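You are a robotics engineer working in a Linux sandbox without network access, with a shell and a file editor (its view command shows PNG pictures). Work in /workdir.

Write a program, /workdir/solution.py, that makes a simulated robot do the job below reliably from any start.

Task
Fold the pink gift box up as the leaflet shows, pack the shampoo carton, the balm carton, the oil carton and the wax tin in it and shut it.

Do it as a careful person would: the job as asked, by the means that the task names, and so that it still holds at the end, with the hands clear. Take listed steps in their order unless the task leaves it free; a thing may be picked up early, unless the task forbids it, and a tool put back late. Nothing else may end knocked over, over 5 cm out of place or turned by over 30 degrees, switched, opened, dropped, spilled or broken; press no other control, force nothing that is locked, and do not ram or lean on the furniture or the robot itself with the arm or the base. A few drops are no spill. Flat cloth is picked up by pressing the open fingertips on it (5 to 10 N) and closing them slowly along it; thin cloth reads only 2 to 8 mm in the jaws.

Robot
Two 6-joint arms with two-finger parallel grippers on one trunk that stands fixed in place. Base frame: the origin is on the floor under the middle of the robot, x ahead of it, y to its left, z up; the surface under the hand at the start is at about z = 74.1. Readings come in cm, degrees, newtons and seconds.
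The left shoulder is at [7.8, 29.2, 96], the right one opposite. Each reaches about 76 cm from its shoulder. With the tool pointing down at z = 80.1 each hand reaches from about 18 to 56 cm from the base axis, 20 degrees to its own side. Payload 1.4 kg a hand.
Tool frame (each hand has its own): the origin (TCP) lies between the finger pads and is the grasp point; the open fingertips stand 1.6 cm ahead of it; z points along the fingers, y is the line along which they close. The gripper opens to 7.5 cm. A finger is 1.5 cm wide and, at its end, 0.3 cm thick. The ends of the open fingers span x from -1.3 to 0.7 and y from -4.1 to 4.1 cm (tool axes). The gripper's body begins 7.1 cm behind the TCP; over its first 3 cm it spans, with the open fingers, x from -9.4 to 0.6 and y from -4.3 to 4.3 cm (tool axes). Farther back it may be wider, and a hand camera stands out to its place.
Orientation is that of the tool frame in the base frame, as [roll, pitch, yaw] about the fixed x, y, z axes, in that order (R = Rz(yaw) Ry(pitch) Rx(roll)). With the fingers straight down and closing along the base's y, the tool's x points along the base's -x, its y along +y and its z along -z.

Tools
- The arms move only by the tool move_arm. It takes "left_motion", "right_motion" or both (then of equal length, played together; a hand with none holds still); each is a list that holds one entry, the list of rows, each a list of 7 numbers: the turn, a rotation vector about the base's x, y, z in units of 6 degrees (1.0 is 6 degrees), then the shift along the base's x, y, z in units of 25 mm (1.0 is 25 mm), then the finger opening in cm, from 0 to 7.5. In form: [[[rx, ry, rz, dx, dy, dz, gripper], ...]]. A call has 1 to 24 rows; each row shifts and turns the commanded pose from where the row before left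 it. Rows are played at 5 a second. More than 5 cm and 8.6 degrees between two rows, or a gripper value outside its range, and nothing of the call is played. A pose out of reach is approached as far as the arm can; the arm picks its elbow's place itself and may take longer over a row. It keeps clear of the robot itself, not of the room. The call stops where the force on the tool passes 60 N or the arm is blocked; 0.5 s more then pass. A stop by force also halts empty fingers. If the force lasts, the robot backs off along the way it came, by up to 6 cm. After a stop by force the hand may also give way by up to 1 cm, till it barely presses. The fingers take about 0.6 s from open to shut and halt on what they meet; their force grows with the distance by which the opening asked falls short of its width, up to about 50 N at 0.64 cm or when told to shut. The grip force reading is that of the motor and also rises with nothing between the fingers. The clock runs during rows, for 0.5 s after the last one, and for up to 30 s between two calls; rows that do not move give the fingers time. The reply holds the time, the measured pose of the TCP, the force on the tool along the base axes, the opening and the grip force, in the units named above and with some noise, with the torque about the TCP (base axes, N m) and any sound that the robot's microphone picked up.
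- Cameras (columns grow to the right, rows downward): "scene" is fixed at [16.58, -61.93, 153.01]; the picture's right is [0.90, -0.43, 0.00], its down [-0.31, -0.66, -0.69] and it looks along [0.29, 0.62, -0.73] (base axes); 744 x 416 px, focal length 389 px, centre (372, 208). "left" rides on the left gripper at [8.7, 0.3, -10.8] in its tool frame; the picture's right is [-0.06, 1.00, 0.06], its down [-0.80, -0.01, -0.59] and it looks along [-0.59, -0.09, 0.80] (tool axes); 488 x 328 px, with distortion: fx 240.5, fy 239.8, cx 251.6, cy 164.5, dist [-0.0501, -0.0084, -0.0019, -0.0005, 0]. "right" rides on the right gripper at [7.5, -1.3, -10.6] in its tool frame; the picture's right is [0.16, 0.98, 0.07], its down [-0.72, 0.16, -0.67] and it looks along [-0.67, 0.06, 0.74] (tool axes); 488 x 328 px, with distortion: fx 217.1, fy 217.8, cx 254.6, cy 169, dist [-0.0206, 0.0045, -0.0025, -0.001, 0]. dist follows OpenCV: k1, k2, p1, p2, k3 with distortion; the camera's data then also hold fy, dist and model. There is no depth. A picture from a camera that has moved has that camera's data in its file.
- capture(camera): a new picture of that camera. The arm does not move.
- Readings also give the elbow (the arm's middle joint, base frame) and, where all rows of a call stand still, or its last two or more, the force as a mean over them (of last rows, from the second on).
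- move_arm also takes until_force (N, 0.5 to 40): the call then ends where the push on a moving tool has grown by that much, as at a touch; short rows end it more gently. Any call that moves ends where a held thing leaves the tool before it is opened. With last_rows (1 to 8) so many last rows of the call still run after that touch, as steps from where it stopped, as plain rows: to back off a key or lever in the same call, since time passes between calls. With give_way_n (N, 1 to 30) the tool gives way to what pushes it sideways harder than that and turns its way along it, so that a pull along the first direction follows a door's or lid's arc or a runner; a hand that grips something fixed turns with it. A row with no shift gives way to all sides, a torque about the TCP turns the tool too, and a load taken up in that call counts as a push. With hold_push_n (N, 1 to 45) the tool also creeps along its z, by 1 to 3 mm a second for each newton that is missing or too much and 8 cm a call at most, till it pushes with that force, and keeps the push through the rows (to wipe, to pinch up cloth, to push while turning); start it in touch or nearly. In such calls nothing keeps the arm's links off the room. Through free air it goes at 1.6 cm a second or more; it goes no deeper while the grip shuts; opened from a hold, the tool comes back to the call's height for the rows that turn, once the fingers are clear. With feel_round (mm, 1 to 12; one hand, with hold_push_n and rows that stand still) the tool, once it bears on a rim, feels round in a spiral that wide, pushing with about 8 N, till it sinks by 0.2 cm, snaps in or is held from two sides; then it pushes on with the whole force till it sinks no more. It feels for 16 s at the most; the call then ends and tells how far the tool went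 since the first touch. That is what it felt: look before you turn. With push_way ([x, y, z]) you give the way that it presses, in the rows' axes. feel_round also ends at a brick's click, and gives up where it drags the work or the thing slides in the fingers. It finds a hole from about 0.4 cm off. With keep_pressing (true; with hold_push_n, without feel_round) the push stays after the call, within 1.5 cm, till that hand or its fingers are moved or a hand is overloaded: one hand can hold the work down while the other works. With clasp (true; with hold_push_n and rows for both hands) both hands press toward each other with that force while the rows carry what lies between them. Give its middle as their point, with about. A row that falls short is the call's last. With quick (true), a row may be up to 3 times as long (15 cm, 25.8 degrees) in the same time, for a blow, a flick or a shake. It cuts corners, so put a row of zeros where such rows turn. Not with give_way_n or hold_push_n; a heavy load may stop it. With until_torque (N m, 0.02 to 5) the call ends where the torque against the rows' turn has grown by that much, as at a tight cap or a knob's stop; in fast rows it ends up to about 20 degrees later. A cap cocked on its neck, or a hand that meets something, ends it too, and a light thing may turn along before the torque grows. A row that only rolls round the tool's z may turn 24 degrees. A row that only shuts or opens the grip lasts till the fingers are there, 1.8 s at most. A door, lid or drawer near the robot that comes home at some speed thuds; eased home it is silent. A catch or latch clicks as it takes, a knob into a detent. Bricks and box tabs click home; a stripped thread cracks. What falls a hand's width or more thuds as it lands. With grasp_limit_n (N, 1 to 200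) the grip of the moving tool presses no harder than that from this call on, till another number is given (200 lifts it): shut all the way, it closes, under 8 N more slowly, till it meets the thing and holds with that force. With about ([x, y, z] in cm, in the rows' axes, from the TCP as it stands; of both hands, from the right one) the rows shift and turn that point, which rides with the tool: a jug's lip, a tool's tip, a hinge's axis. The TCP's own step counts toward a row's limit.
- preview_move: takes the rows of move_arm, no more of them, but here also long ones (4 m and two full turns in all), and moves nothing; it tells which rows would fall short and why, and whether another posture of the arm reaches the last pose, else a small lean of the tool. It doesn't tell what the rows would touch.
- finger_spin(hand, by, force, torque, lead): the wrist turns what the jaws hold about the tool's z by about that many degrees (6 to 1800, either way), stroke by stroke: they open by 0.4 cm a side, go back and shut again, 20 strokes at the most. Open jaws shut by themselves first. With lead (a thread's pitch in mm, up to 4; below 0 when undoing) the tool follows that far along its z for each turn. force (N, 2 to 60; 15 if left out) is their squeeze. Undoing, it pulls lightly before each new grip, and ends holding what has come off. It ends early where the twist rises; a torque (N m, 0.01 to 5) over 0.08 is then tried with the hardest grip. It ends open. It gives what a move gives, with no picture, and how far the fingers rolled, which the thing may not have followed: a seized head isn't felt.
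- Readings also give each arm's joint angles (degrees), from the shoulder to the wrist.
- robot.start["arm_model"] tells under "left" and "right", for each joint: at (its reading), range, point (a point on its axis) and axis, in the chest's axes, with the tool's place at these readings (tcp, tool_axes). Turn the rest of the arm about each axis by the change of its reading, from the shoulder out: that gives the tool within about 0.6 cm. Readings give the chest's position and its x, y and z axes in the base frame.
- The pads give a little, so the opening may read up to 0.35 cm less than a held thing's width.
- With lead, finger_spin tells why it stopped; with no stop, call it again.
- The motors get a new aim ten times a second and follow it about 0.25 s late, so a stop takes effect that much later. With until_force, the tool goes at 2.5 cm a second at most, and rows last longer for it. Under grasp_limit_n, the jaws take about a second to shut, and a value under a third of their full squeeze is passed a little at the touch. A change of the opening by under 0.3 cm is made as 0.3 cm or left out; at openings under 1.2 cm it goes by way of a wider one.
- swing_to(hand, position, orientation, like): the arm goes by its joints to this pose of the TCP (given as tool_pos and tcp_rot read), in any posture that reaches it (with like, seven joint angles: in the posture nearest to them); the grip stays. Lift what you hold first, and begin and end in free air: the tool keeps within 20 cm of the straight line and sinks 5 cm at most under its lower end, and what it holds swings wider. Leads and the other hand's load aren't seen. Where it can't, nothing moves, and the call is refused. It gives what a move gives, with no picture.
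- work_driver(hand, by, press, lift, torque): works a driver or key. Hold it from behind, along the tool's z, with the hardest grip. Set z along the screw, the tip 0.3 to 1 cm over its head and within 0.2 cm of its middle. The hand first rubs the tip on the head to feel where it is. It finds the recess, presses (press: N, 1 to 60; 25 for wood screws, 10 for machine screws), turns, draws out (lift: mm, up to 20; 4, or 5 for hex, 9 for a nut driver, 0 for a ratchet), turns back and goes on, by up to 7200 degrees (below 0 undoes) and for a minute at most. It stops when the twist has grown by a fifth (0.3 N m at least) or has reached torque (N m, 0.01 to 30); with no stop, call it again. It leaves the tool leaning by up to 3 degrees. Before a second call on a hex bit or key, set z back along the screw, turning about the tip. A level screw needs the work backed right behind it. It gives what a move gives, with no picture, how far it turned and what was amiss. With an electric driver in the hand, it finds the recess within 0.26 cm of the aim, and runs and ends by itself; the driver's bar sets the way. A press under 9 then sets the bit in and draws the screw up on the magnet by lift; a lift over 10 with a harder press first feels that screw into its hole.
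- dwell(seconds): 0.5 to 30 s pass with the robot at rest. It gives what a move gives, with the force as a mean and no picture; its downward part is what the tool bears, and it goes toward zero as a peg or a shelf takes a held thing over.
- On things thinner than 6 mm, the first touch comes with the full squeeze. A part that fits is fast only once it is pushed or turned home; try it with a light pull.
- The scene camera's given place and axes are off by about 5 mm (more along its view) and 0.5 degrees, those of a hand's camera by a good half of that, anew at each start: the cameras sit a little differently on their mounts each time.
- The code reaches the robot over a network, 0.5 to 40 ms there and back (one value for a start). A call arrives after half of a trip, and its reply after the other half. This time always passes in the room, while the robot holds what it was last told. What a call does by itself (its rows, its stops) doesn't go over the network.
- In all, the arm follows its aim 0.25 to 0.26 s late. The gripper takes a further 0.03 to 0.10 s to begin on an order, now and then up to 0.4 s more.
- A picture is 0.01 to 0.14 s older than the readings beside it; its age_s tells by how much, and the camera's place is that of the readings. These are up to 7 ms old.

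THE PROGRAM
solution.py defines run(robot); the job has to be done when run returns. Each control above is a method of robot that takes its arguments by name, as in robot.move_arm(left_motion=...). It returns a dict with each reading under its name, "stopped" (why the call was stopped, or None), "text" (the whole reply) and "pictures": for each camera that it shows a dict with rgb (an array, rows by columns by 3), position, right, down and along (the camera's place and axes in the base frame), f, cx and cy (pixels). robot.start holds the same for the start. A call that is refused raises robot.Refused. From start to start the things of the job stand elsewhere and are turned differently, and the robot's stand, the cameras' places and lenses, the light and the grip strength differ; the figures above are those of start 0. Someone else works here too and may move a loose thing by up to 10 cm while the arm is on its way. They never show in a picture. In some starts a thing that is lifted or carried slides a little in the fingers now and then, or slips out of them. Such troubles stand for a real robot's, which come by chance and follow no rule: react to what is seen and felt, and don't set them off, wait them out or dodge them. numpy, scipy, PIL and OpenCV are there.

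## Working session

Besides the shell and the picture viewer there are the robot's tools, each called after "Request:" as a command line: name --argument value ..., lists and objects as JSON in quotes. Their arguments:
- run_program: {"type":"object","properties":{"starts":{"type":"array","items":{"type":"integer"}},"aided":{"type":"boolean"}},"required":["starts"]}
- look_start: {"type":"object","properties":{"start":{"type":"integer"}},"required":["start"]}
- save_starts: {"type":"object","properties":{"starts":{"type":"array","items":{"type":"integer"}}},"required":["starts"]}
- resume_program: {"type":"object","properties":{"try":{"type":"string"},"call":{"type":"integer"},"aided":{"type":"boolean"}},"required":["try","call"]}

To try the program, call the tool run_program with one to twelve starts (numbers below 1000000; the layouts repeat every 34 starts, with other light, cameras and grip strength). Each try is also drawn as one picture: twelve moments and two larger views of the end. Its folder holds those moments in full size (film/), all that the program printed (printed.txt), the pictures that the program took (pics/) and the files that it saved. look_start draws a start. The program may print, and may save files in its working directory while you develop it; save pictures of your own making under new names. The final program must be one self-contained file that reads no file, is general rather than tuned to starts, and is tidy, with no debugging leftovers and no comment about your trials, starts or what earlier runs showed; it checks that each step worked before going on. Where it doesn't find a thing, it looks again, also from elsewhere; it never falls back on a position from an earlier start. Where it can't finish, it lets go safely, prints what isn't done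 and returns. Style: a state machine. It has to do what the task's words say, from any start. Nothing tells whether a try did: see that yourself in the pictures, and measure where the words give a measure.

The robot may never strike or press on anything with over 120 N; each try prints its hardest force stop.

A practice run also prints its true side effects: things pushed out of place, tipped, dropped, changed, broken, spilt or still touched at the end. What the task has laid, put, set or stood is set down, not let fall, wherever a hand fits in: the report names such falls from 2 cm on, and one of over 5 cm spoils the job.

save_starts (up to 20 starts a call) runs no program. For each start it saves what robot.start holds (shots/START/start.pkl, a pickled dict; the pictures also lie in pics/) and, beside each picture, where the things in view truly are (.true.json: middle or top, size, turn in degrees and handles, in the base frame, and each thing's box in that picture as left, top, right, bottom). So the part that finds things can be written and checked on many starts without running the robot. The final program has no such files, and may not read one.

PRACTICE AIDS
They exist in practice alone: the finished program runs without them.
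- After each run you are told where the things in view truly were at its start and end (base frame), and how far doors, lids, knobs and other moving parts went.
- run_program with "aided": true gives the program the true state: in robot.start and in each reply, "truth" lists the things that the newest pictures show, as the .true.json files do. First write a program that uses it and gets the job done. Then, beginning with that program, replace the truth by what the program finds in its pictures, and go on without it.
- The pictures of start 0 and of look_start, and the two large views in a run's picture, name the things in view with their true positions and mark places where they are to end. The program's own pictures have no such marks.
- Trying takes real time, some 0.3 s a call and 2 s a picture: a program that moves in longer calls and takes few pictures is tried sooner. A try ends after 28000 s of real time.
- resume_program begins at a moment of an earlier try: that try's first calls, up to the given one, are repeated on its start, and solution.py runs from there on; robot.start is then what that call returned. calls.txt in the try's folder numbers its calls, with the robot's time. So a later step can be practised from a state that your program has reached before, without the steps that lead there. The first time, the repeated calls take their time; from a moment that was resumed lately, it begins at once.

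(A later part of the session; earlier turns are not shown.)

```bash
cd /workdir && sed -n 280,342p src/g_fold.py && cat src/h_job.py
```

```text
        for place in self.berths(least):
            toll, met = self.toll(place), [good.name for good, _ in self.pushed(self.track(place))]
            if toll < -best:
                with self.world.box_at(place), self.world.without(met):
                    best, berth = max((best, berth), (plan()[0] - toll, place), key=lambda pair: pair[0])
            if berth is not None and best > fair + 0.5:
                break
        return berth

    def arrange(self, plan, least=7.0, fair=-3.0):
        """The best plan, after moving goods or the box if the plan is less than fair as they stand."""
        for moves_left in range(5, -1, -1):
            found, brink = plan(), 5 * max(least - 1.5 - self.inland(self.world.x[:3]), 0)
            if found[0] - brink >= fair or not moves_left:
                break
            if not self.clear_for(plan, max(fair + brink - 2, found[0] + 1.5)):
                berth = self.better_berth(plan, found[0] - brink + 1, least, fair)
                if berth is None:
                    break
                self.move_box(berth)
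        if found[1] is None:
            raise Setback("the hands have no room for the next step")
        return found[1:]

    def slide(self, place):
        """Presses lightly on the flat blank and slides it to this place (x, y, yaw)."""
        world, options = self.world, []
        for _, cost, hand, _, hold in self.holds([(x, y) for x in (0, -4, 4, -7, 7) for y in (6, 0)], grip=2.0, force=8):
            with world.box_at(place):
                room = self.room(hand, [hold.step(-11 * EZ), hold.step().raised(7)], (), self.standing())[0]
            if room > -1:
                options.append((cost - self.comfort(room), hand, [hold.step(), hold.step().raised(7)], hold))
        hold = self.best(self.rank(options, self.loose(), self.standing()))[1]
        if hold is None:
            return self.slide(self.halfway(place))
        self.alone(hold.hand, hold.step())
        self.look_again([hold.hand, "scene"])
        self.press(hold, 8)
        pull = 2.5 * unit(np.append(place[:2] - world.x[:2], 0))
        world.x[:2] = place[:2]
        self.arms[hold.hand].go(hold.step(pull - 8 * EZ), speed=0.7, rest=1)
        world.loosen_box(1, 8)
        self.release(hold)
        self.look()

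    def halfway(self, place):
        here = self.world.x[World.PLACE]
        if norm(place - here) < 6:
            raise Setback("no hand can move the box")
        return (here + place) / 2

    def handles(self):
        """The walls that stand, and by which the box can be drawn."""
        return [name for name in (*SIDES, "front") if abs(self.world.angle(name) - 90) < 16]

    def drag(self, place):
        """Takes the box by a wall and draws it to this place (x, y, yaw)."""
        world, here, options = self.world, self.world.x[World.PLACE], []
        for cost, s in itertools.chain(*[self.stances(name, (0, -4, 4)) for name in self.handles()]):
            with world.box_at(place):
                room = self.room(s.hand, [s.astride(7, 3.5), s.astride(2.8, 3.5)], (), self.standing())[0]
            if room > -1:
                options.append((cost - self.comfort(room), s.hand, [s.astride(7, 3.5), s.astride(2.8, 3.5)], s))


# ---------------------------------------------------------------- the job

FRONT_RANGES = {"front": (0, 96), "rim&inner": (0, 92)}
LID_RANGES = {"back": (0, 92), "lid": (0, 96)}
TUCKS = (("flap", 102, 45), ("wing+", 178, 89), ("wing-", 178, 89))   # how far each is bent over, and is to stay


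class Job(Folder):
    """The steps of the job. Each looks what is left to do, does it and checks it, or raises a Setback."""

    def survey(self):
        """Finds the blank, the table's edge and the goods, and measures the arms' errors against the blank."""
        world = self.world
        views = [self.picture(camera) for camera in CAMERAS]
        if world.find_box(views, np.arange(-180, 180, 4)) < 0.45 or world.observe(views, {}) < 0.6:
            self.park()
            raise Setback("the blank is not in view")
        for hand, (turn, height) in itertools.product(HANDS, ((-40, 13), (20, 9), (-90, 9))):
            place = (np.clip(world.x[0] - 7, 33, 38), 9 * SIDE[hand], world.x[2] + height)
            self.alone(hand, Step(tool_at(rot(EZ, turn * SIDE[hand]) @ DOWN, place), 3.0))
            views.append(self.picture(hand))
            world.sight_fingers(views[-1], self.arms[hand].width)
            world.observe(views[-1:], {})
        self.park()
        world.find_table(views + self.look())
        self.seek_goods(KINDS, views)

    def crease(self, name, stance, top, goal):
        """Works a flap over in pinches, each up to the top angle, till it stays at the goal."""
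        self.doubts, place = {name: (0, min(goal + 36, 102))}, self.world.x[:2].copy()
        for _ in range(14):
            before = self.world.angle(name)
            if name in SIDES and before > 50:
                self.doubts = {name: (32, 96), f"front ear{name[-1]}&back ear{name[-1]}": (-52, 0)}
            if before >= goal:
                return
            if norm(self.world.x[:2] - place) > 3.5:
                raise Setback("the box has crept away")
            if before < 7:
                self.crack(stance, flap_length(name), 26 if name in SIDES else 31)
            else:
                self.ratchet(stance, flap_length(name), top)
            self.gauge(stance)
            self.slips += self.world.angle(name) < 4
            if goal - 6 < self.world.angle(name) < before + 1.5 and before > 30:
                return
        raise Setback(f"the {name.strip('+-')} does not stay up")

    def fold_sides(self):
        """Folds up the sides, first the one that the hands can best get at."""
        for _ in range(4):
            names = [name for name in SIDES if self.world.angle(name) < 74]
            if not names:
                return
            stance, = self.arrange(lambda: max((self.best(self.flap_options(name, (0, -3, 3, -6, 6))) for name in names),
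                                               key=lambda plan: plan[0]), 7, -2)
            self.alone(stance.hand, stance.step(flap_length(stance.crease) - 7, 0, 0, WIDE, INNER))
            self.look_again()
            self.crease(stance.crease, stance, 172, 83)
            self.lift(stance.hand)
        raise Setback("a side does not stay up")

    def fold_ears(self):
        for name in ("front ear+", "back ear+", "front ear-", "back ear-"):
            self.doubts = {name: (-60, 102)}
            for _ in range(4):
                if self.world.angle(name) >= 84:
                    break
                stance, hold = self.ear_stance(name)
                self.take_hold(hold, stance.hand, stance.poke(-42), 15)
                if self.world.angle(name) < 35:
                    self.poke_ear(stance)
                    self.lift(stance.hand)
                    self.inspect()
                if self.world.angle(name) > 15:
                    self.turn_ear(stance, 178)
                    self.lift(stance.hand)
                self.release(hold)
                self.inspect()
            if self.world.angle(name) < 78:
                raise Setback("an ear does not stay in")

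    def fold_front(self):
        world, self.doubts = self.world, FRONT_RANGES
        if not self.tabs_clicked() and world.angle("front") < 80:
            if world.angle("front") + self.front_roll() < 18:
                stance, = self.arrange(lambda: self.best(self.flap_options("rim", (0, -1.5, 1.5), 5.07, False)))
                self.alone(stance.hand, stance.step(-2, 0, 0, WIDE, INNER))
                self.crack(stance, 5.07, 33)
                self.gauge(stance)
                self.slips += world.angle("front") + self.front_roll() < 4
                self.lift(stance.hand)
            stance, hold = self.front_stance()
            outside = stance.scoop(11, 0).raised(11)
            self.take_hold(hold, stance.hand, stance.step(2, 11, 0, 3), 26)
            self.gauge(stance, outside)
            if self.front_roll() < 42:
                self.scoop_front(stance)
                self.curl_front(stance)
                self.gauge(stance, outside)
            if self.front_roll() < 38 or world.angle("front") < 20:
                raise Setback("the front wall did not come up")
            self.roll_front(stance)
            self.seat_front(stance)
            self.lift(stance.hand)
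            self.release(hold)
            self.inspect()
        for x, most in ((0, 22), (-4, 26), (4, 30)):
            if not self.tabs_clicked() and world.angle("front") >= 80:
                self.press_tabs(x, most)
        if not self.tabs_clicked():
            raise Setback("the tabs have not clicked home")
        self.doubts = {}
        for name, angle in {"front": 89.5, "rim": 80, "inner": 99}.items():
            world.expect(name, angle)
        for name in (*SIDES, "front ear+", "front ear-"):
            world.expect(name, 89.3)

    def raise_back(self):
        world = self.world
        if world.angle("flap") < 18:
            stance, = self.arrange(lambda: self.best(self.flap_options("flap", (0, -3, 3), whole=False)))
            self.alone(stance.hand, stance.step(-3, 0, 0, WIDE, INNER))
            self.crease("flap", stance, 100, 18)
            self.lift(stance.hand)

        def plan():
            raised = panel_blocks(world.poses(changes={"back": 90, "lid": 30}))
            return self.choose(self.lid_options(23.6, 0), self.holds([(0, -3), (-3, -3), (3, -3)], raised[5:7], grip=3.0))

        stance, hold = self.arrange(plan, 7, -7.5)
        arm, self.doubts = self.arms[stance.hand], LID_RANGES
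        self.take_hold(hold, stance.hand, stance.heave(26.6, 0), 14)
        self.raise_lid(stance, "flap", 32)
        stood = world.angle("back") > 70
        arm.go(stance.heave(8.8, 76), stance.heave(14, 56), stance.heave(22, 40), stance.heave(28, 25))
        self.inspect()
        self.lift(stance.hand)
        self.release(hold)
        if not stood:
            raise Setback("the back wall did not come up")

    def fold_tucks(self):
        """The wings must stand by themselves to pass the sides. The flap is to keep its spring, which holds the lid."""
        world = self.world

        def holds():
            return self.rim_holds((0, -4, 4), 12) if world.packed else self.holds([(x, y) for x in (0, -3, 3) for y in (-3, 0)])

        for name, top, goal in TUCKS:
            if world.packed:
                self.doubts = {name: (0, 130)}
                self.overlook()
            if world.angle(name) < goal - 6:
                stance, hold = self.arrange(lambda: self.choose(self.flap_options(name, (0, -2, 2)), holds()))
                self.take_hold(hold, stance.hand, self.on_lid(stance, world.angle("back")), 12)
                self.bear_down(stance)
                self.crease(name, stance, top, goal)
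                world.expect("back", 25, 5)
                self.lift(stance.hand)
                self.release(hold)
                self.doubts = LID_RANGES
                self.inspect()

    def unpacked(self):
        return [name for name in KINDS if name not in self.world.packed]

    def pack(self):
        world = self.world
        for name in self.unpacked():
            for _ in range(3):
                self.seek_goods([name])
                if name not in world.goods:
                    raise Setback(f"the {name} is not in view")
                picks = self.grasps(world.goods[name], 1.6)
                if self.best(picks)[0] > -4:
                    break
                self.draw_near(world.goods[name])
            else:
                raise Setback(f"the {name} can't be taken")

            def plan():
                pairs = itertools.product(picks, self.grasps(self.slot(world.goods[name])[0], 0))
                return max(((self.comfort(a[0]) + self.comfort(b[0] + 1) - a[1], a[4], b[4]) for a, b in pairs
                            if (a[4].hand, a[4].lean) == (b[4].hand, b[4].lean) and b[0] > 0.1),
                           key=lambda pair: pair[0], default=(-np.inf, None, None))

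            take, put = self.arrange(plan, 8)
            self.pick(world.goods[name], take)
            self.stow(put)

    def lid_angle(self):
        return self.world.angle("back") + self.world.angle("lid") - 90

    def shut(self):
        """One hand stops the box at its front while the other brings the lid down; then the first tucks the flap in."""
        world, self.doubts = self.world, LID_RANGES

        def plan():
            fronts = self.rank([(cost + 0.3 * abs(s.along), s.hand, [
                s.stop(0.6, 0.2), s.stop(4, 10), s.step(-1.5, 7, -40, 0.2, INNER), s.flush(0, 12)], s)
                for cost, s in self.stances("front", (0, -2, 2), (-12, 4, 20, 35))], self.loose(), self.standing("back"))
            return self.choose(self.lid_options(20, 90), fronts)

        back, front = self.arrange(plan, 13.5, -7.5)
        pusher, tucker = self.arms[back.hand], self.arms[front.hand]
        self.travel(**{back.hand: self.over(back.heave(26, 0)), front.hand: front.stop(4, 8)})
        self.look_again()
        tucker.settle(front.stop(1.5, 1))
        tucker.go(front.stop(0.6, 0.6), front.stop(0.6, 0.2, 6))
        self.raise_lid(back, "lid", 28.16)
        if world.angle("back") < 75:
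            raise Setback("the back wall did not come up")
        for name in ("back ear+", "back ear-"):
            world.expect(name, 91)
        pusher.go(back.heave(8.8, 80), back.heave(8.8, 56), back.heave(12.2, 56), speed=0.8)
        pusher.go(*[back.heave(12.2, angle, 1.5) for angle in (75, 92, 105)],
                  *[back.lower(angle, 2.2) for angle in (40, 48, 56, 66)], speed=0.5)
        tucker.relax()
        tucker.glide(front.stop(3.5, 2), front.stop(4, 9))
        aim = self.set_ajar(back, 66)
        self.tuck_flap(back.as_aimed(pusher), front, aim)
        self.press_flush(pusher, front.as_aimed(tucker))
        if not self.is_shut():
            raise Setback("the lid does not stay shut")

    def is_shut(self):
        return self.lid_angle() > 84

    def set_ajar(self, back, aim):
        """Lowers the lid till its flap hangs just over the rim, and tells at what angle the hand aims for that."""
        pusher = self.arms[back.hand]
        for _ in range(4):
            self.world.loosen_box(0.6, 2)
            self.look(doubts={"back": (88, 88), "lid": (30, 85)})
            if abs(self.lid_angle() - 66) < 3:
                break
            aim += np.clip(0.9 * (66 - self.lid_angle()), -8, 8)
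            pusher.go(back.as_aimed(pusher).lower(aim, 2.2), speed=0.4)
        if abs(self.lid_angle() - 66) > 7:
            raise Setback("the lid does not come down")
        return aim

    def tuck_flap(self, back, front, aim):
        """One hand braces the lid's hinge; the other bends the flap in and draws it down into the box."""
        world, pusher, tucker = self.world, self.arms[back.hand], self.arms[front.hand]
        tucker.settle(front.tuck(self.lid_angle(), world.angle("flap") - 10).raised(1.2))
        self.look([front.hand])
        lid, push = self.lid_angle(), 1.0
        tucker.settle(front.tuck(lid, world.angle("flap") - 15))
        for bends in ((*np.linspace(world.angle("flap"), 104, 5)[1:], 104), (104, 104)):
            for flap in bends:
                step = front.tuck(lid, flap, push)
                tucker.go(step, speed=0.4)
                push = np.clip(push + 3 * tucker.miss(step) @ front.frame()[:3, 0] + (flap < 100), 1, 11)
                pusher.go(back.lower(aim, 2.2, max(push - 2.5, 0)))
            world.loosen_box(0.4, 1)
            world.expect("lid", world.angle("lid"), 4)
            self.look(doubts={"flap": (40, 120)})
            back, front = back.as_aimed(pusher), front.as_aimed(tucker)
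        if world.angle("flap") < 85:
            raise Setback("the flap does not bend in")
        for angle in np.linspace(lid, 78, 4)[1:]:
            tucker.go(front.tuck(angle, 103, push, 1), speed=0.4)
            pusher.go(back.lower(aim + angle - lid, 2.2, max(push - 3, 0) * (angle < 78)), speed=0.3)
        tucker.go(front.tuck(75, 92), front.tuck(74, 50), speed=0.4)
        pusher.go(back.lower(85, 4), speed=0.3)

    def press_flush(self, pusher, front):
        """Presses the lid home with one finger, till the other one bears on the rim."""
        world, tucker = self.world, self.arms[front.hand]
        tucker.glide(front.stop(1, 9), front.flush(3.5))
        world.loosen_box(0.6, 2)
        world.expect("flap", 90)
        self.look(doubts={"lid": (70, 92)})
        tucker.go(front.flush(1), front.flush(0, 10), speed=0.4, rest=1)
        pusher.relax()
        pusher.glide(*[pusher.here()._replace(grip=WIDE).raised(rise) for rise in (0.4, 5)], speed=0.5)
        tucker.relax()
        self.lift(front.hand)
        world.loosen_box(0.6, 2)
        self.inspect()

    def clear_up(self):
        self.park()
        self.look(doubts=LID_RANGES)

    def recover(self):
        """Lets go gently, clears the hands, and looks how things stand."""
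        for arm in self.arms.values():
            arm.relax()
        for arm in self.arms.values():
            if arm.carried and arm.width > arm.carried.size[1] - 0.9:
                self.set_down(arm)
            arm.carried = None
            arm.go(arm.here()._replace(grip=min(arm.width + 3.5, WIDE)), speed=0.5, grasp_limit_n=200)
        for hand in sorted(HANDS, key=lambda hand: -self.arms[hand].place()[2, 3]):
            self.lift(hand)
            self.arms[hand].realign()
        self.park()
        for arm in self.arms.values():
            arm.realign()
        self.world.loosen_box(1.5, 4)
        self.look(doubts=LID_RANGES if self.world.angle("back") > 3 else self.doubts)
        if self.doubts:
            self.overlook()
        self.seek_goods(self.unpacked())
```

```bash
cd /workdir && cat src/f_pack.py src/i_run.py src/e_goods.py
```

```text
# ---------------------------------------------------------------- packing

BITE = 1.25   # how far below a good's top the fingertips reach


class Grasp(namedtuple("Grasp", "hand turn lean")):
    """A hand that closes across a good's width."""

    def step(self, good, opening, rise=0.0):
        R, point = rot(EZ, heading(good.T[:, 0]) + self.turn) @ DOWN @ rot(EY, -self.lean), np.array([-0.25, 0, 1.6])
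        return Step(tool_at(R, good.place() + (good.size[2] - BITE + rise) * EZ, point),
                    min(good.size[1] + opening, WIDE), point=point)


class Hook(namedtuple("Hook", "outward slant turn length")):
    """Shut fingers that reach over a good in this direction, to draw it so far the other way."""

    def step(self, good, drawn, pull=0.0):
        F, point = rot(EZ, self.outward), np.array([-0.4, 0, 1.6])
        beyond = ((good.corners() - good.place()) @ F[:, 0]).max() + 1.1 * np.tan(RAD * (self.slant + 16)) - drawn
        R = F @ rot(EY, -self.slant) @ rot(EZ, self.turn) @ DOWN
        return Step(tool_at(R, good.place() + F @ (beyond, 0, 1.2), point), 0.2, -pull * F[:, 0], point)


class Packer(Rig):
    """The ways of finding, fetching and stowing the goods."""

    def find_goods(self, views, names):
        """Takes for each good the find on which the views agree best."""
        world, eyes, poses = self.world, [self.world.eye(view) for view in views], self.world.poses()
        for name in names:
            masks = [cv2.dilate(view.tinted(KINDS[name][0]), np.ones((5, 5))) for view in views]
            best = (1.0, None)
            for good, score in itertools.chain(*[spot_good(*seen, name, poses, world.x[2]) for seen in zip(views, eyes)]):
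                for view, eye, mask in zip(views, eyes, masks):
                    px = view.project(eye, good.dots(0.8))[None]
                    score += 0.5 * np.mean(view.shows(px) * (2.0 * sample(mask, px) - 1))
                if self.inland(good.place()) > 0 and score > best[0]:
                    best = (score, good)
            world.goods.pop(name, None)
            if best[1]:
                world.goods[name] = best[1]

    def seek_goods(self, names, views=()):
        """Looks for these goods from where the hands are, then from elsewhere."""
        self.find_goods([*views, *self.look()], names)
        for (x, y, turn), hand in itertools.product(((32, 36, 0), (24, 44, 45), (22, 22, -20), (36, 12, -30)), HANDS):
            missing = [name for name in names if name not in self.world.goods]
            if missing:
                self.alone(hand, Step(pose(rot(EZ, turn * SIDE[hand]) @ DOWN, (x, y * SIDE[hand], self.world.x[2] + 21)), 3))
                self.find_goods(self.look(), missing)

    def sight(self, view, guess, resize=0.005):
        """The good as the view shows it near the guess, or None."""
        eye, poses = self.world.eye(view), self.world.poses()
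        hull = cv2.convexHull(np.float32(view.project(eye, guess.corners())))
        near = [blob for blob in blobs(view, guess.name) if cv2.intersectConvexConvex(hull, blob)[0] > 0.25 * cv2.contourArea(blob)]
        if near:
            good, overlap = fit_good(view, eye, cv2.convexHull(np.vstack(near))[:, 0], guess, poses, resize)
            if overlap > 0.55:
                return good
        return None

    def slot(self, good):
        """Where the good is let down in the box, and how it is then slid to make room for the next one."""
        (length, width, _), packed = good.size, [other.corners() for other in self.world.packed.values()]
        if not packed:
            x, y, turn, slide = width / 2 - 7.2, 0.2, 90, (0, 0)
        elif len(packed) == 1:
            left = packed[0][:, 0].max()
            x, y, turn = (left + 8.9) / 2, 6.8 - width / 2, 0
            slide = (left + length / 2 + 0.1 - x, 0.2)
        elif len(packed) == 2:
            back = packed[1][:, 1].min()
            x, y, turn = 7.0 - width / 2, (back - 7.35) / 2, 90
            slide = (0, back - length / 2 - 0.1 - y)
        else:
            x, y = (packed[0][:, 0].max() + packed[2][:, 0].min()) / 2, (packed[1][:, 1].min() - 6.5) / 2
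            turn, slide = 0, (0, 0)
        box = self.world.box()
        return good._replace(T=box @ pose(rot(EZ, turn), (x, y, BOARD))), box[:3, :2] @ slide

    def grasps(self, good, opening):
        """Ranked ways of holding the good where it is."""
        options = []
        for hand, turn, lean in itertools.product(HANDS, range(0, 360, 30 if good.name == TIN else 180), (0, 10, 20, 30, -10, -20)):
            grasp = Grasp(hand, turn, lean)
            options.append((0.0015 * lean ** 2, hand, [grasp.step(good, opening, rise) for rise in (0, 7.5)], grasp))
        return self.rank(options, self.standing(good.name), (), self.leeway(good))

    def leeway(self, good):
        """How far a hand may enter the leaflet's space, since the good lies free there."""
        return max(7 - self.off_leaflet(good.place()), 0)

    def draw_near(self, good):
        """Hooks the fingers behind a good that no hand can take, and draws it to where one can."""
        hand = "left" if good.place()[1] > 0 else "right"
        arm, blocks, options = self.arms[hand], self.standing(good.name) + panel_blocks(self.world.poses()), []
        outward = heading(good.place()[:2] - SHOULDER[hand][:2])
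        for veer, length in itertools.product(range(-80, 81, 20), range(3, 22, 3)):
            shift = -length * rot(EZ, outward + veer)[:, 0]
            swept = good.dots() + np.linspace(0, shift, 8)[:, None]
            gaps = np.min([block_distance(swept - 2 * EZ, *block).min(1) for block in blocks], 0)
            if gaps.min() > min(gaps[0] - 0.2, 1.5) and self.inland(swept[-1]).min() > 3:
                ease = self.best(self.grasps(good.moved(pose(p=0.85 * shift)), 2.4))[0]
                cost = min(0.1 * length + 0.01 * abs(veer) - ease, 16 - 0.4 * length * cos(veer))
                hooks = [Hook(outward + veer, slant, turn, length) for slant in (10, 25, 38, 50) for turn in (90, -90)]
                options += [(cost + 0.0008 * hook.slant ** 2, hand, [hook.step(good, -1).raised(6), hook.step(good, -1),
                                                                     hook.step(good, length)], hook) for hook in hooks]
        hook = self.best(self.rank(options, self.standing(good.name), (), self.leeway(good) + 2))[1]
        if hook is None:
            raise Setback(f"the {good.name} is out of reach")
        self.alone(hand, hook.step(good, -1))
        good = self.confirm(hand, good)
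        arm.settle(hook.step(good, -1))
        arm.go(hook.step(good, 0, 1), hook.step(good, hook.length, 1), speed=0.6, rest=1)
        arm.relax()
        self.world.goods[good.name] = good.moved(hook.step(good, hook.length).T @ inv(hook.step(good, 0).T))
        self.lift(hand)

    def confirm(self, hand, good):
        """The good as the hand over it sees it."""
        seen = self.sight(self.picture(hand), good, 0.04)
        if seen is None or norm(seen.place() - good.place()) > 3:
            raise Setback(f"the {good.name} is not where it was")
        return seen

    def pick(self, good, grasp):
        arm = self.arms[grasp.hand]
        opening = 2.4 if self.room(grasp.hand, [grasp.step(good, 2.4)], self.standing(good.name))[0] > 1 else 1.2
        self.alone(grasp.hand, grasp.step(good, opening))
        good = self.confirm(grasp.hand, good)
        arm.settle(grasp.step(good, opening, 3))
        good = self.world.goods[good.name] = self.confirm(grasp.hand, good)
        arm.settle(grasp.step(good, opening, BITE + 0.6))
        arm.go(grasp.step(good, opening), speed=0.4, rest=1)
        if arm.miss(grasp.step(good, opening))[2] > 0.6:
            raise Setback(f"the fingers do not pass the {good.name}")
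        arm.go(grasp.step(good, -1.2), rest=6, grasp_limit_n=9)
        if abs(arm.width - good.size[1]) > 0.7:
            raise Setback(f"the {good.name} is not in the jaws")
        arm.carry(good)
        del self.world.goods[good.name]
        self.lift(grasp.hand)

    def check_load(self, arm):
        """Looks at the box, and at how the good now sits in the jaws."""
        view = self.look([arm.hand])[0]
        seen = self.sight(view, arm.carried.moved(arm.place()))
        if arm.width < arm.carried.size[1] - 0.9:
            raise Setback(f"the {arm.carried.name} has slipped out")
        if seen:
            arm.carry(seen)

    def stow(self, grasp):
        """Sets the carried good down in its slot."""
        arm, world = self.arms[grasp.hand], self.world

        def above(rise):
            step = grasp.step(self.slot(arm.carried)[0], 0)
            held, slot = arm.carried.moved(step.T), self.slot(arm.carried)[0]
            return Step(pose(p=slot.place() - held.place() + rise * EZ) @ step.T, arm.grip, point=step.point)

        self.alone(arm.hand, above(0))
        for _ in range(3):
            for rise in (5.8, 3.0):
                self.check_load(arm)
                arm.settle(above(rise))
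            arm.go(above(1.2), speed=0.4, rest=1)
            if arm.miss(above(1.2))[2] < 0.5:
                break
            arm.go(above(5.8))
            world.loosen_box(0.5, 2)
            self.review(arm.hand)
        else:
            raise Setback(f"the {arm.carried.name} does not go into its place")
        slid = above(0.15)._replace(T=pose(p=self.slot(arm.carried)[1]) @ above(0.15).T)
        arm.go(above(0.5), slid.raised(0.3), slid.raised(-0.15)._replace(force=-2 * EZ), speed=0.3, rest=1)
        world.packed[arm.carried.name] = arm.carried.moved(inv(world.box()) @ slid.raised(-0.15).T)
        self.open_jaws(arm)
        world.loosen_box(0.5, 2)
        self.review(arm.hand)

    def open_jaws(self, arm):
        arm.carried = None
        arm.relax()
        arm.go(arm.here()._replace(grip=min(arm.width + 1.0, WIDE)), speed=0.4, rest=2, grasp_limit_n=200)
        arm.go(arm.here().raised(2), speed=0.5)
        self.lift(arm.hand)

    def review(self, hand):
        """Measures where the packed goods lie."""
        world, view = self.world, self.look([hand, "scene"])[0]
        for name, good in world.packed.items():
            seen = self.sight(view, good.moved(world.box()))
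            if seen:
                world.packed[name] = seen.moved(inv(world.box()))

    def set_down(self, arm, blocks=()):
        """Lowers the carried good on a free spot of the table, away from these blocks too."""
        good, blocks, options = arm.carried, [*blocks, *self.standing(), *panel_blocks(self.world.poses())], []
        for x, y, turn in itertools.product(range(28, 53, 4), range(8, 53, 4), range(0, 360, 45)):
            lying = good._replace(T=pose(rot(EZ, turn), (x, y * SIDE[arm.hand], self.world.x[2])))
            gap = min(self.inland(lying.dots()).min(), *(block_distance(lying.dots(), *block).min() for block in blocks))
            step = Step(lying.T @ inv(good.T), arm.grip)
            options.append((0.02 * y - min(gap, 5), arm.hand, [step, step.raised(7.5)], step))
        step = self.best(self.rank(options))[1]
        self.lift(arm.hand)
        self.alone(arm.hand, step)
        arm.go(step.raised(1), step._replace(force=-2 * EZ), speed=0.6, rest=1)
        self.open_jaws(arm)


# ---------------------------------------------------------------- the state machine

class State(enum.Enum):
    """The states in their order: what each is for, its step, and how often that may be tried."""
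    SURVEY = ("find the blank", Job.survey, 3)
    SIDES = ("fold up the sides", Job.fold_sides, 10)
    EARS = ("turn in the ears", Job.fold_ears, 5)
    FRONT = ("roll the front wall over and click its tabs home", Job.fold_front, 6)
    BACK = ("fold up the back wall", Job.raise_back, 4)
    TUCKS = ("fold the wings and the flap", Job.fold_tucks, 5)
    PACK = ("pack the goods", Job.pack, 10)
    SHUT = ("shut the lid", Job.shut, 5)
    CLEAR = ("take the hands clear", Job.clear_up, 3)
    DONE = ("", None, 0)

    def __init__(self, purpose, step, tries):
        self.purpose, self.step, self.tries = purpose, step, tries

    def onward(self):
        """This state and those after it."""
        return list(State)[list(State).index(self):]


def attempt(job, step):
    """Takes a step, and tells whether it worked."""
    try:
        step(job)
        return True
    except (Setback, job.robot.Refused) as trouble:
        print("Setback:", trouble)
        return False


def work(job, state):
    failures = dict.fromkeys(State, 0)
    while state is not State.DONE and failures[state] < state.tries:
        if not attempt(job, state.step):
            failures[state] += 1
            any(attempt(job, Job.recover) for _ in range(3))
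            if state is State.SHUT and failures[state] < state.tries:
                state = State.TUCKS
        elif state is State.CLEAR and not job.is_shut():
            state = State.SHUT
            failures[state] += 1
        else:
            state = state.onward()[1]
    return state


def run(robot):
    left = work(Job(robot), State.SURVEY).onward()[:-1]
    print("Not done: " + "; ".join(state.purpose for state in left) if left else "The box is folded, packed and shut.")


# ---------------------------------------------------------------- the goods

TIN = "wax tin"
KINDS = {   # tint and usual size
    "balm carton": (Tint(130, 38, 0.17, 1.1), (10.7, 3.65, 2.2)),
    "shampoo carton": (Tint(208, 24, 0.33, 1.1), (10.1, 4.4, 2.2)),
    "oil carton": (Tint(42, 16, 0.35, 1.1), (8.0, 2.6, 2.2)),
    TIN: (Tint(2, 16, 0.52, 1.1), (5.3, 5.3, 2.2)),
}
COMPASS = rot(EZ, np.arange(0, 360, 10))[:, :2, 0]


class Good(namedtuple("Good", "name T size")):
    """A carton or the tin; T is the pose of the middle of its foot."""

    def block(self):
        return self.T, self.size * (-0.5, -0.5, 0), self.size * (0.5, 0.5, 1)

    def corners(self):
        foot = COMPASS[::2] if self.name == TIN else np.array([(1, 1), (-1, 1), (-1, -1), (1, -1)])
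        return apply(self.T, np.vstack([np.insert(foot / 2, 2, z, 1) for z in (0, 1)]) * self.size)

    def dots(self, share=1.0):
        """Points spread over this share of the top."""
        share *= 0.8 if self.name == TIN else 1
        return apply(self.T, np.mgrid[-1:1:8j, -1:1:4j, 1:2].reshape(3, -1).T * self.size * (share / 2, share / 2, 1))

    def place(self):
        return self.T[:3, 3]

    def moved(self, T):
        return self._replace(T=T @ self.T)


def blobs(view, name):
    """Outlines of the patches that have this good's tint."""
    mask = cv2.morphologyEx(view.tinted(KINDS[name][0]), cv2.MORPH_OPEN, np.ones((3, 3))) * view.free
    mask = cv2.morphologyEx(mask, cv2.MORPH_CLOSE, np.ones((7, 7)))
    hulls = [cv2.convexHull(contour) for contour in cv2.findContours(mask, cv2.RETR_EXTERNAL, cv2.CHAIN_APPROX_SIMPLE)[0]]
    return [np.float32(hull[:, 0]) for hull in hulls if cv2.contourArea(hull) > 60]


def fit_good(view, eye, blob, guess, poses, resize):
    """The good near the guess whose outline matches the blob, and how much the two overlap (1 at best)."""
    extent = (blob @ COMPASS.T).max(0) + 0.8

    def varied(v):
        stretch = v[[3, 3, 5]] if guess.name == TIN else v[3:]
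        return Good(guess.name, guess.T @ pose(rot(EZ, 10 * v[2]), (*v[:2], 0)), guess.size * (1 + resize * stretch))

    def misses(v, clear):
        reach = view.project(eye, varied(v).corners()) @ COMPASS.T
        miss = extent - reach.max(0)
        short = np.sqrt(np.log1p(miss ** 2 / 4)) * clear[reach.argmax(0)]
        return np.r_[np.where(miss > 0, 2 * np.arcsinh(miss / 4), -short), 0.1 * v[:3], v[3:]]

    def visible(points):
        return view.shows(view.project(eye, points)) & (hits(poses, eye[:3, 3], points).min(0) > 0.97)

    v, clear = np.zeros(6), np.full(len(guess.corners()), 0.5)
    for _ in range(3):
        v = least_squares(misses, v, args=(clear,), max_nfev=15).x
        clear = visible(varied(v).corners())
    good = varied(v)
    hull = cv2.convexHull(np.float32(view.project(eye, good.corners())))
    common = cv2.intersectConvexConvex(hull, blob)[0]
    due = cv2.contourArea(hull) * max(visible(good.dots(0.85)).mean(), 0.5)
    return good, min(common / max(due + cv2.contourArea(blob) - common, 1), 1) - 0.03 * norm(v[3:])


def spot_good(view, eye, name, poses, z):
    """All that looks like this good, lying at this height, with how well it does."""
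    size = np.array(KINDS[name][1])
    for blob in blobs(view, name):
        middle, sides, turn = cv2.minAreaRect(np.float32(view.on_plane(eye, blob, z + 1.5)[:, :2]))
        if 12 < middle[0] < 82 and abs(middle[1]) < 68 and 0.3 < np.prod(sides) / np.prod(size[:2]) < 3.5:
            T = pose(rot(EZ, turn + 90 * (sides[1] > sides[0])), (*middle, z))
            yield fit_good(view, eye, blob, Good(name, T, size), poses, 0.05)
```

```bash
cd /workdir && cat src/e_rig.py
```

```text
# ---------------------------------------------------------------- moving

class Setback(Exception):
    """A step went wrong and may be tried again."""


class Step(namedtuple("Step", "T grip force point", defaults=((0, 0, 0), pad()))):
    """A true tool pose and an opening, with the force that this point of the tool is to exert there."""

    def raised(self, height):
        return Step(pose(p=(0, 0, height)) @ self.T, self.grip, point=self.point)

    def load(self, hand, q):
        """By how much the soft joints must be commanded beyond q to give that force, short of their counting as blocked."""
        if not np.any(self.force):
            return np.zeros(6)
        (axes, points), T = joint_axes(hand, q), fk(hand, q)
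        load = (np.cross(apply(T, self.point) - points, self.force) * axes).sum(1) / 100 / STIFFNESS
        return load * min(17.5 / norm((fk(hand, q + load) - T)[:3, 3]), 1)


class Arm:
    def __init__(self, robot, hand, world):
        self.robot, self.hand, self.world = robot, hand, world
        self.sag, self.way = np.zeros(6), np.zeros(6)
        self.take(robot.start)
        self.grip = float(np.clip(self.width, 0, WIDE))
        self.halt()
        self.mate, self.clicks = None, 0
        self.carried = None   # the good in the jaws, in the tool's frame

    @staticmethod
    def pose_read(reply, hand):
        return pose(Rotation.from_euler("xyz", reply[hand + "_tcp_rot"], degrees=True).as_matrix(),
                    reply[hand + "_tool_pos"])

    def take(self, reply):
        self.read = ik(self.hand, self.pose_read(reply, self.hand))
        self.width = reply[self.hand + "_grip_width"]
        self.squeeze = reply[self.hand + "_gripper_force"]
        self.force = np.array(reply[self.hand + "_ft_force"], float)

    def bend(self):
        return GEAR_GIVE * (self.read - self.command)

    def error(self):
        return self.world.joint_error(self.hand, self.read)

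    def joints(self):
        return self.read + self.bend() + self.error()

    def tool(self, q):
        return self.world.base(self.hand) @ fk(self.hand, q)

    def postures(self, *poses):
        back = inv(self.world.base(self.hand))
        return np.array([ik(self.hand, back @ T) for T in poses])

    def cover(self, q, grip):
        return apply(self.world.base(self.hand), ball_places(self.hand, q, grip))

    def place(self):
        return self.tool(self.joints())

    def aimed(self):
        return self.tool(self.aim + self.error())

    def balls(self):
        return self.cover(self.joints(), self.width)

    def here(self):
        return Step(self.place(), self.grip)

    def carry(self, good):
        """Notes how the good sits in the jaws, which centre it between them."""
        good = good.moved(inv(self.place()))
        self.carried = good.moved(pose(p=-good.place()[1] * EY))

    def orders_to(self, step, speed):
        """Commanded joints and openings that lead straight to the step, at most speed cm apart."""
        start, load, grip = self.aimed(), self.load, self.grip
        turn = rotvec(step.T[:3, :3] @ start[:3, :3].T)
        shift = apply(step.T, step.point) - apply(start, step.point)
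        goal, = self.postures(step.T)
        more = step.load(self.hand, goal) - load
        n = int(max(norm(shift) / speed, (norm(turn) + norm(more)) / min(3 + 2 * speed, 7),
                    abs(step.grip - grip) / (2 * speed), abs(goal - self.error() - self.aim)[2] / (2.5 + 3 * speed))) + 1
        orders = []
        for t in np.arange(1, n + 1) / n:
            R = cv2.Rodrigues(np.radians(t * turn))[0] @ start[:3, :3]
            q, = self.postures(tool_at(R, apply(start, step.point) + t * shift, step.point))
            aim = q - self.world.joint_error(self.hand, q)
            self.way = np.clip(self.way + (aim - self.aim) / 0.15, -1, 1)
            self.aim, self.load, self.grip = aim, load + t * more, grip + t * (step.grip - grip)
            command = aim + (1 + GEAR_GIVE) * self.load - self.sag + STICTION * self.way
            orders.append((np.clip(command, JOINT_LOW - 1, JOINT_HIGH + 1), float(np.clip(self.grip, 0, WIDE))))
        return orders

    def play(self, orders, **options):
        """Plays as many orders as one call takes, and returns those that are left."""
        rows, played = [], []
        while orders:
            (before, after), grip = fk(self.hand, [self.command, orders[0][0]]), orders[0][1]
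            turn, shift = rotvec(after[:3, :3] @ before[:3, :3].T), after[:3, 3] - before[:3, 3]
            n = int(max(norm(turn) / 8.4, norm(shift) / 4.8)) + 1
            if len(rows) + n > 24:
                break
            rows += [[*(turn / 6 / n).tolist(), *(shift / 2.5 / n).tolist(), grip]] * n
            self.command, played, orders = orders[0][0], played + orders[:1] * n, orders[1:]
        reply = self.robot.move_arm(**{self.hand + "_motion": [rows]}, **options)
        self.take(reply)
        self.clicks += reply["text"].count("click")
        if reply["stopped"]:
            self.mate.take(reply)
            slack = norm(self.mate.force) < 9
            card_left = re.search(r"row (\d+).*left the tool", reply["text"])
            if card_left and not self.carried:
                self.command = self.read
                if slack and self.mate.load.any():
                    self.mate.press_again()
                return played[int(card_left[1]) - 1:] + orders
            self.halt()
            if slack:
                self.mate.halt()
            raise Setback(f"the {self.hand} arm was stopped")
        if any(float(short) > 1 for short in re.findall(r"short by ([\d.]+) cm", reply["text"])):
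            self.aim, self.load = self.read, np.zeros(6)
            raise Setback(f"the {self.hand} arm fell short")
        return orders

    def halt(self):
        """After a stop, an arm is commanded to about where it is."""
        self.command, self.aim, self.load = self.read, self.read, np.zeros(6)

    def press_again(self):
        """Takes up the push that a stop has ended."""
        command, self.command = self.command, self.read
        self.play([(command, self.grip)])

    def realign(self):
        """In free air, an arm that is far off its aim shows where its command truly is."""
        if abs(self.read - self.command).max() > 1.3:
            self.sag = np.clip(self.sag, -0.4, 0.4)
            self.command, self.aim = self.read - self.sag + STICTION * self.way, self.read

    def go(self, *steps, speed=1.0, rest=0, **options):
        read, load = self.read, self.load
        orders = [order for step in steps for order in self.orders_to(step, speed)]
        orders += orders[-1:] * rest
        while orders:
            orders = self.play(orders, **options)
        self.world.arm_moved(self.hand, max(abs(self.read - read) + 8 * abs(self.load - load)), self.load)

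    def glide(self, *steps, speed=3.0, **options):
        """A move that ends in free air, and so shows how far the joints sag."""
        self.go(*steps, speed=speed, rest=1, **options)
        self.sag += np.clip(0.7 * (self.read - self.aim), -0.7, 0.7)

    def relax(self):
        """Stops pushing, where the hand is."""
        self.go(self.here(), speed=0.6)

    def miss(self, step):
        return apply(self.place(), step.point) - apply(step.T, step.point)

    def settle(self, step, speed=1.5):
        for _ in range(3):
            self.glide(step, speed=speed)
            if norm(self.miss(step)) < 0.15:
                break

    def follow(self, steps, push, most, stride=0.8):
        """Pushes along closely spaced steps, as hard as it takes up to a limit; tells whether it got to the end."""
        places = np.array([apply(step.T, step.point) for step in steps])
        ways = np.gradient(places, axis=0)
        along = np.append(0, np.cumsum(norm(np.diff(places, axis=0))))
        done, stalls = 0.0, 0
        while done < along[-1] - 0.5 * stride and stalls < 3:
            i = min(np.searchsorted(along, done + stride), len(steps) - 1)
            self.go(steps[i]._replace(force=steps[i].force + push * unit(ways[i])), speed=0.5)
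            got = along[np.argmin([norm(self.miss(step)) for step in steps])]
            push = np.clip(push + 2.5 * (along[i] - got), 0, most)
            stalls, done = stalls + (push == most and got < done + 0.1), got
        return stalls < 3


class Rig:
    """Both arms and the cameras, and the room they have."""

    def __init__(self, robot):
        self.robot = robot
        self.world = World({hand: inv(Arm.pose_read(robot.start, hand)) @ View(hand, robot.start["pictures"][hand]).T
                            for hand in HANDS})
        self.arms = {hand: Arm(robot, hand, self.world) for hand in HANDS}
        for hand in HANDS:
            self.arms[hand].mate = self.arms[OTHER[hand]]
        self.gains = dict.fromkeys(CAMERAS, 1)
        self.doubts = {}   # the ranges of the creases that are being worked on
        for camera in CAMERAS:
            view = self.view_of(camera, robot.start)
            self.gains[camera] = view.grey_gains(self.world.eye(view), self.world.x[2])

    def picture(self, camera):
        return self.view_of(camera, self.robot.capture(camera=camera))

    def view_of(self, camera, reply):
        view = View(camera, reply["pictures"][camera], self.gains[camera])
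        if camera in HANDS:
            arm = self.arms[camera]
            view.read = arm.read = ik(camera, view.T @ inv(self.world.mounts[camera]))
            view.bend = arm.bend()
        eye = self.world.eye(view)
        for hand, arm in self.arms.items():
            view.hide_balls(eye, arm.balls(), RADII + (0.1 if hand == camera else 0.7))
            if camera == "scene":
                base, _, elbow = frames(hand, arm.joints())[:3, :3, 3]
                view.hide_balls(eye, np.vstack([np.linspace(base, elbow, 7), base - 6 * EZ]), [5] * 8)
        return view

    def goods_about(self, but=None):
        world = self.world
        goods = [*world.goods.values(), *(good.moved(world.box()) for good in world.packed.values())]
        return [good for good in goods if good.name != but]

    def inspect(self, cameras=CAMERAS, earlier=()):
        """A look that finds out anew how the creases stand that are being worked on."""
        return self.look(cameras, self.doubts, earlier)

    def look(self, cameras=CAMERAS, doubts=None, earlier=()):
        """Updates the box from new pictures; doubts gives the range of each crease whose angle is not known."""
        views = [self.picture(camera) for camera in cameras]
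        carried = [arm.carried.moved(arm.place()) for arm in self.arms.values() if arm.carried]
        masks = [view.free.copy() for view in views]
        for view, good in itertools.product(views, self.goods_about() + carried):
            if good.name not in self.world.packed or self.world.angle("lid") < 45:
                view.hide(view.project(self.world.eye(view), good._replace(size=good.size + (1, 1, 0)).corners()))
        self.world.update([*earlier, *views], doubts or {})
        for view, mask in zip(views, masks):
            view.free = mask
        return views

    def standing(self, but=None):
        """Blocks for the goods and for the panels that rise from the table, but for one and what it carries."""
        poses = {name: T for name, T in self.world.poses().items() if but not in lineage(name)}
        blocks = [block for block in panel_blocks(poses) if top_of(block) > self.world.x[2] + 1]
        return blocks + [good.block() for good in self.goods_about(but)]

    def loose(self):
        """Blocks for the loose goods, with a margin around them."""
        return [good._replace(size=good.size + (2, 2, 0)).block() for good in self.world.goods.values()]

    def inland(self, points):
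        """How far behind the table's near edge these points lie."""
        return apply(inv(self.world.table), points)[..., 0]

    def off_leaflet(self, points):
        """How far these points are from the space behind the blank where the leaflet stands."""
        inland, aside, height = np.moveaxis(apply(inv(self.world.table), points) - self.world.x[2] * EZ, -1, 0)
        return np.maximum(self.world.depth + 0.25 * height - inland, abs(aside) - 26)

    def room(self, hand, steps, blocks=(), handled=(), beyond=0):
        """The least room (cm) that these steps leave to the joints' ends and to all around; and the arm's balls.

        The fingers may touch the handled blocks, and the arm may go so far beyond the border of the leaflet's space.
        """
        arm = self.arms[hand]
        q = arm.postures(*[step.T for step in steps])
        room = joint_margin(q - arm.error()).min() / 3
        if room < -3:
            return room, None
        loads = np.array([step.load(hand, posture) for step, posture in zip(steps, q)])
        grips, pressing = np.array([step.grip for step in steps]), abs(loads).max(1) > 3
        balls, sprung = arm.cover(q, grips), arm.cover(q + loads, grips)
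        swept, height = np.concatenate([balls, sprung[pressing]]), balls[..., 2] - self.world.x[2]
        gaps = [room, joint_margin(q + loads - arm.error()) / 3, (21 - norm(sprung - balls)[:, 1]) / 2,
                (q[:, 2] - JOINT_LOW[2] - 12 * pressing) / 3,
                (swept[..., 0] - RADII - np.interp(swept[..., 2], (90, 100), (16, 14)))[:, BALLS[:, 0] == 6],
                (height - RADII)[:, ~BLADE], self.off_leaflet(balls) + beyond - RADII]
        gaps += [self.inland(apply(step.T, step.point)) - 1 for step in steps if step.force[2] < -10]
        gaps += [block_distance(balls, *block) - RADII + 1 for block in blocks]
        gaps += [(block_distance(balls, *block) - RADII)[:, ~BLADE] + 1 for block in handled]
        return min(np.min(gap) for gap in gaps), swept

    @staticmethod
    def apart(balls, others):
        """The room between two arms, over any number of postures of each."""
        a, b = balls.reshape(-1, 3), others.reshape(-1, 3)
        return (cdist(a, b) - np.resize(RADII, len(a))[:, None] - np.resize(RADII, len(b))).min() - 3

    def rank(self, options, *around):
        """Options (cost, hand, steps, payload) as (room, cost, hand, balls, payload), the best first."""
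        ranked = [(*self.room(hand, steps, *around), cost, hand, payload) for cost, hand, steps, payload in options]
        ranked = [(room, cost, hand, balls, payload) for room, balls, cost, hand, payload in ranked if room > -1]
        return sorted(ranked, key=lambda option: option[1] - self.comfort(option[0]))

    @staticmethod
    def comfort(room):
        return -6 * np.exp(-room)

    def best(self, ranked):
        """The best of the ranked options, and how good it is."""
        return (self.comfort(ranked[0][0]) - ranked[0][1], ranked[0][4]) if ranked else (-np.inf, None)

    def choose(self, works, holds):
        """The best pair of ranked options that go with each other, and how good it is."""
        best = (-np.inf, None, None)
        for room, cost, hand, balls, work in works:
            for room2, cost2, hand2, balls2, hold in holds:
                score = self.comfort(room) + self.comfort(room2) - cost - cost2
                if score <= best[0]:
                    break
                if hand2 != hand:
                    score += self.comfort(self.apart(balls, balls2) / 2)
                    best = max(best, (score, work, hold), key=lambda pair: pair[0])
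        return best

    def over(self, step):
        """The step, lifted clear of all that stands on the table."""
        step = step.raised(max(self.world.x[2] + WALL + 2.8 - apply(step.T, pad())[2], 0))
        balls = BALLS[BALLS[:, 0] == 6]
        places = apply(step.T, balls[:, 1:4] + np.outer(balls[:, 5], EY) * step.grip / 2)
        places = np.vstack([places] + [arm.carried.moved(step.T).corners() for arm in self.arms.values() if arm.carried])
        lifts, radii = np.arange(0, 20.0), np.pad(balls[:, 4], (0, len(places) - len(balls)))
        close = [(block_distance(places + lifts[:, None, None] * EZ, *block) - radii).min(1) < 2 for block in self.standing()]
        return step.raised(max(lifts[np.any(close, 0)], default=-1) + 1 if close else 0)

    def parked(self, hand):
        return Step(pose(DOWN, (32, 36 * SIDE[hand], self.world.x[2] + 19)), self.arms[hand].grip)

    def route(self, hand, start, goal):
        """Steps from one pose to another by the joints, never sinking below the lower end, and over all in between."""
        arm = self.arms[hand]
        a, b = arm.postures(start.T, goal.T)
        shares = np.linspace(0, 1, 3 * int(abs(b - a).max() / 12) + 4)
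        steps = [Step(arm.tool(a + t * (b - a)), start.grip + t * (goal.grip - start.grip)) for t in shares]
        heights, clear = np.transpose([(apply(step.T, pad())[2], apply(self.over(step).T, pad())[2]) for step in steps])
        rises = np.maximum(maximum_filter1d(clear * (clear > heights + 0.3), 5), np.maximum(heights, min(heights[[0, -1]]))) - heights
        path = [step.raised(rise) for step, rise in zip(steps[::3], rises[::3])]
        return path[int(rises[0] < 0.5):] + [steps[-1]] * int(rises[-1] > 0.01)

    def travel(self, **goals):
        """Brings the hands to these steps in free air, one at a time, by the shortest way with room."""
        blocks, best = self.standing(), (-np.inf, [])
        for parks in ((), ("left",), ("right",), HANDS, HANDS[::-1]):
            for order in itertools.permutations(goals) if set(parks) <= set(goals) else ():
                now, legs, room = {hand: arm.here() for hand, arm in self.arms.items()}, [], np.inf
                for hand, goal in [(hand, self.parked(hand)) for hand in parks] + [(hand, goals[hand]) for hand in order]:
                    steps, still, mate = self.route(hand, now[hand], goal), now[OTHER[hand]], self.arms[OTHER[hand]]
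                    free, balls = self.room(hand, steps, blocks)
                    if balls is not None:
                        free = min(free, self.apart(balls, mate.cover(mate.postures(still.T)[0], still.grip)) / 2)
                    room, now[hand] = min(room, free), goal
                    legs.append((hand, steps))
                score = self.comfort(room) - 0.1 * sum(len(steps) for _, steps in legs)
                if score > best[0]:
                    best = (score, legs)
        for hand, steps in best[1]:
            if len(steps) > 1 or not np.allclose(steps[0].T, self.arms[hand].place(), atol=0.05, rtol=0.02):
                self.arms[hand].glide(*steps, speed=4.0)

    def park(self):
        self.travel(**{hand: self.parked(hand) for hand in HANDS})

    def overlook(self):
        """Looks at the box from over its two ends."""
        x, y, z = self.world.x[:3]
        self.travel(**{hand: self.over(Step(pose(DOWN, (min(x, 38), y + 4 + 17 * SIDE[hand], z + 17)), 0.5)) for hand in HANDS})
        self.inspect()

    def alone(self, hand, step):
        """Brings one hand over the step, with the other out of the way."""
        self.travel(**{OTHER[hand]: self.parked(OTHER[hand]), hand: self.over(step)})

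    def lift(self, *hands):
        """Takes the hands straight up, leaning them back where the arm could not follow else."""
        for hand in hands:
            arm = self.arms[hand]
            here, axis = arm.here(), joint_axes(hand, arm.read)[0][1]
            ups = [self.over(here._replace(T=tool_at(rot(axis, -lean) @ here.T[:3, :3], apply(here.T, pad()))))
                   for lean in (0, 10, 20, 35, -15)]
            arm.glide(max(ups, key=lambda up: min(joint_margin(arm.postures(up.T)[0] - arm.error()), 2)), speed=2.0)
```

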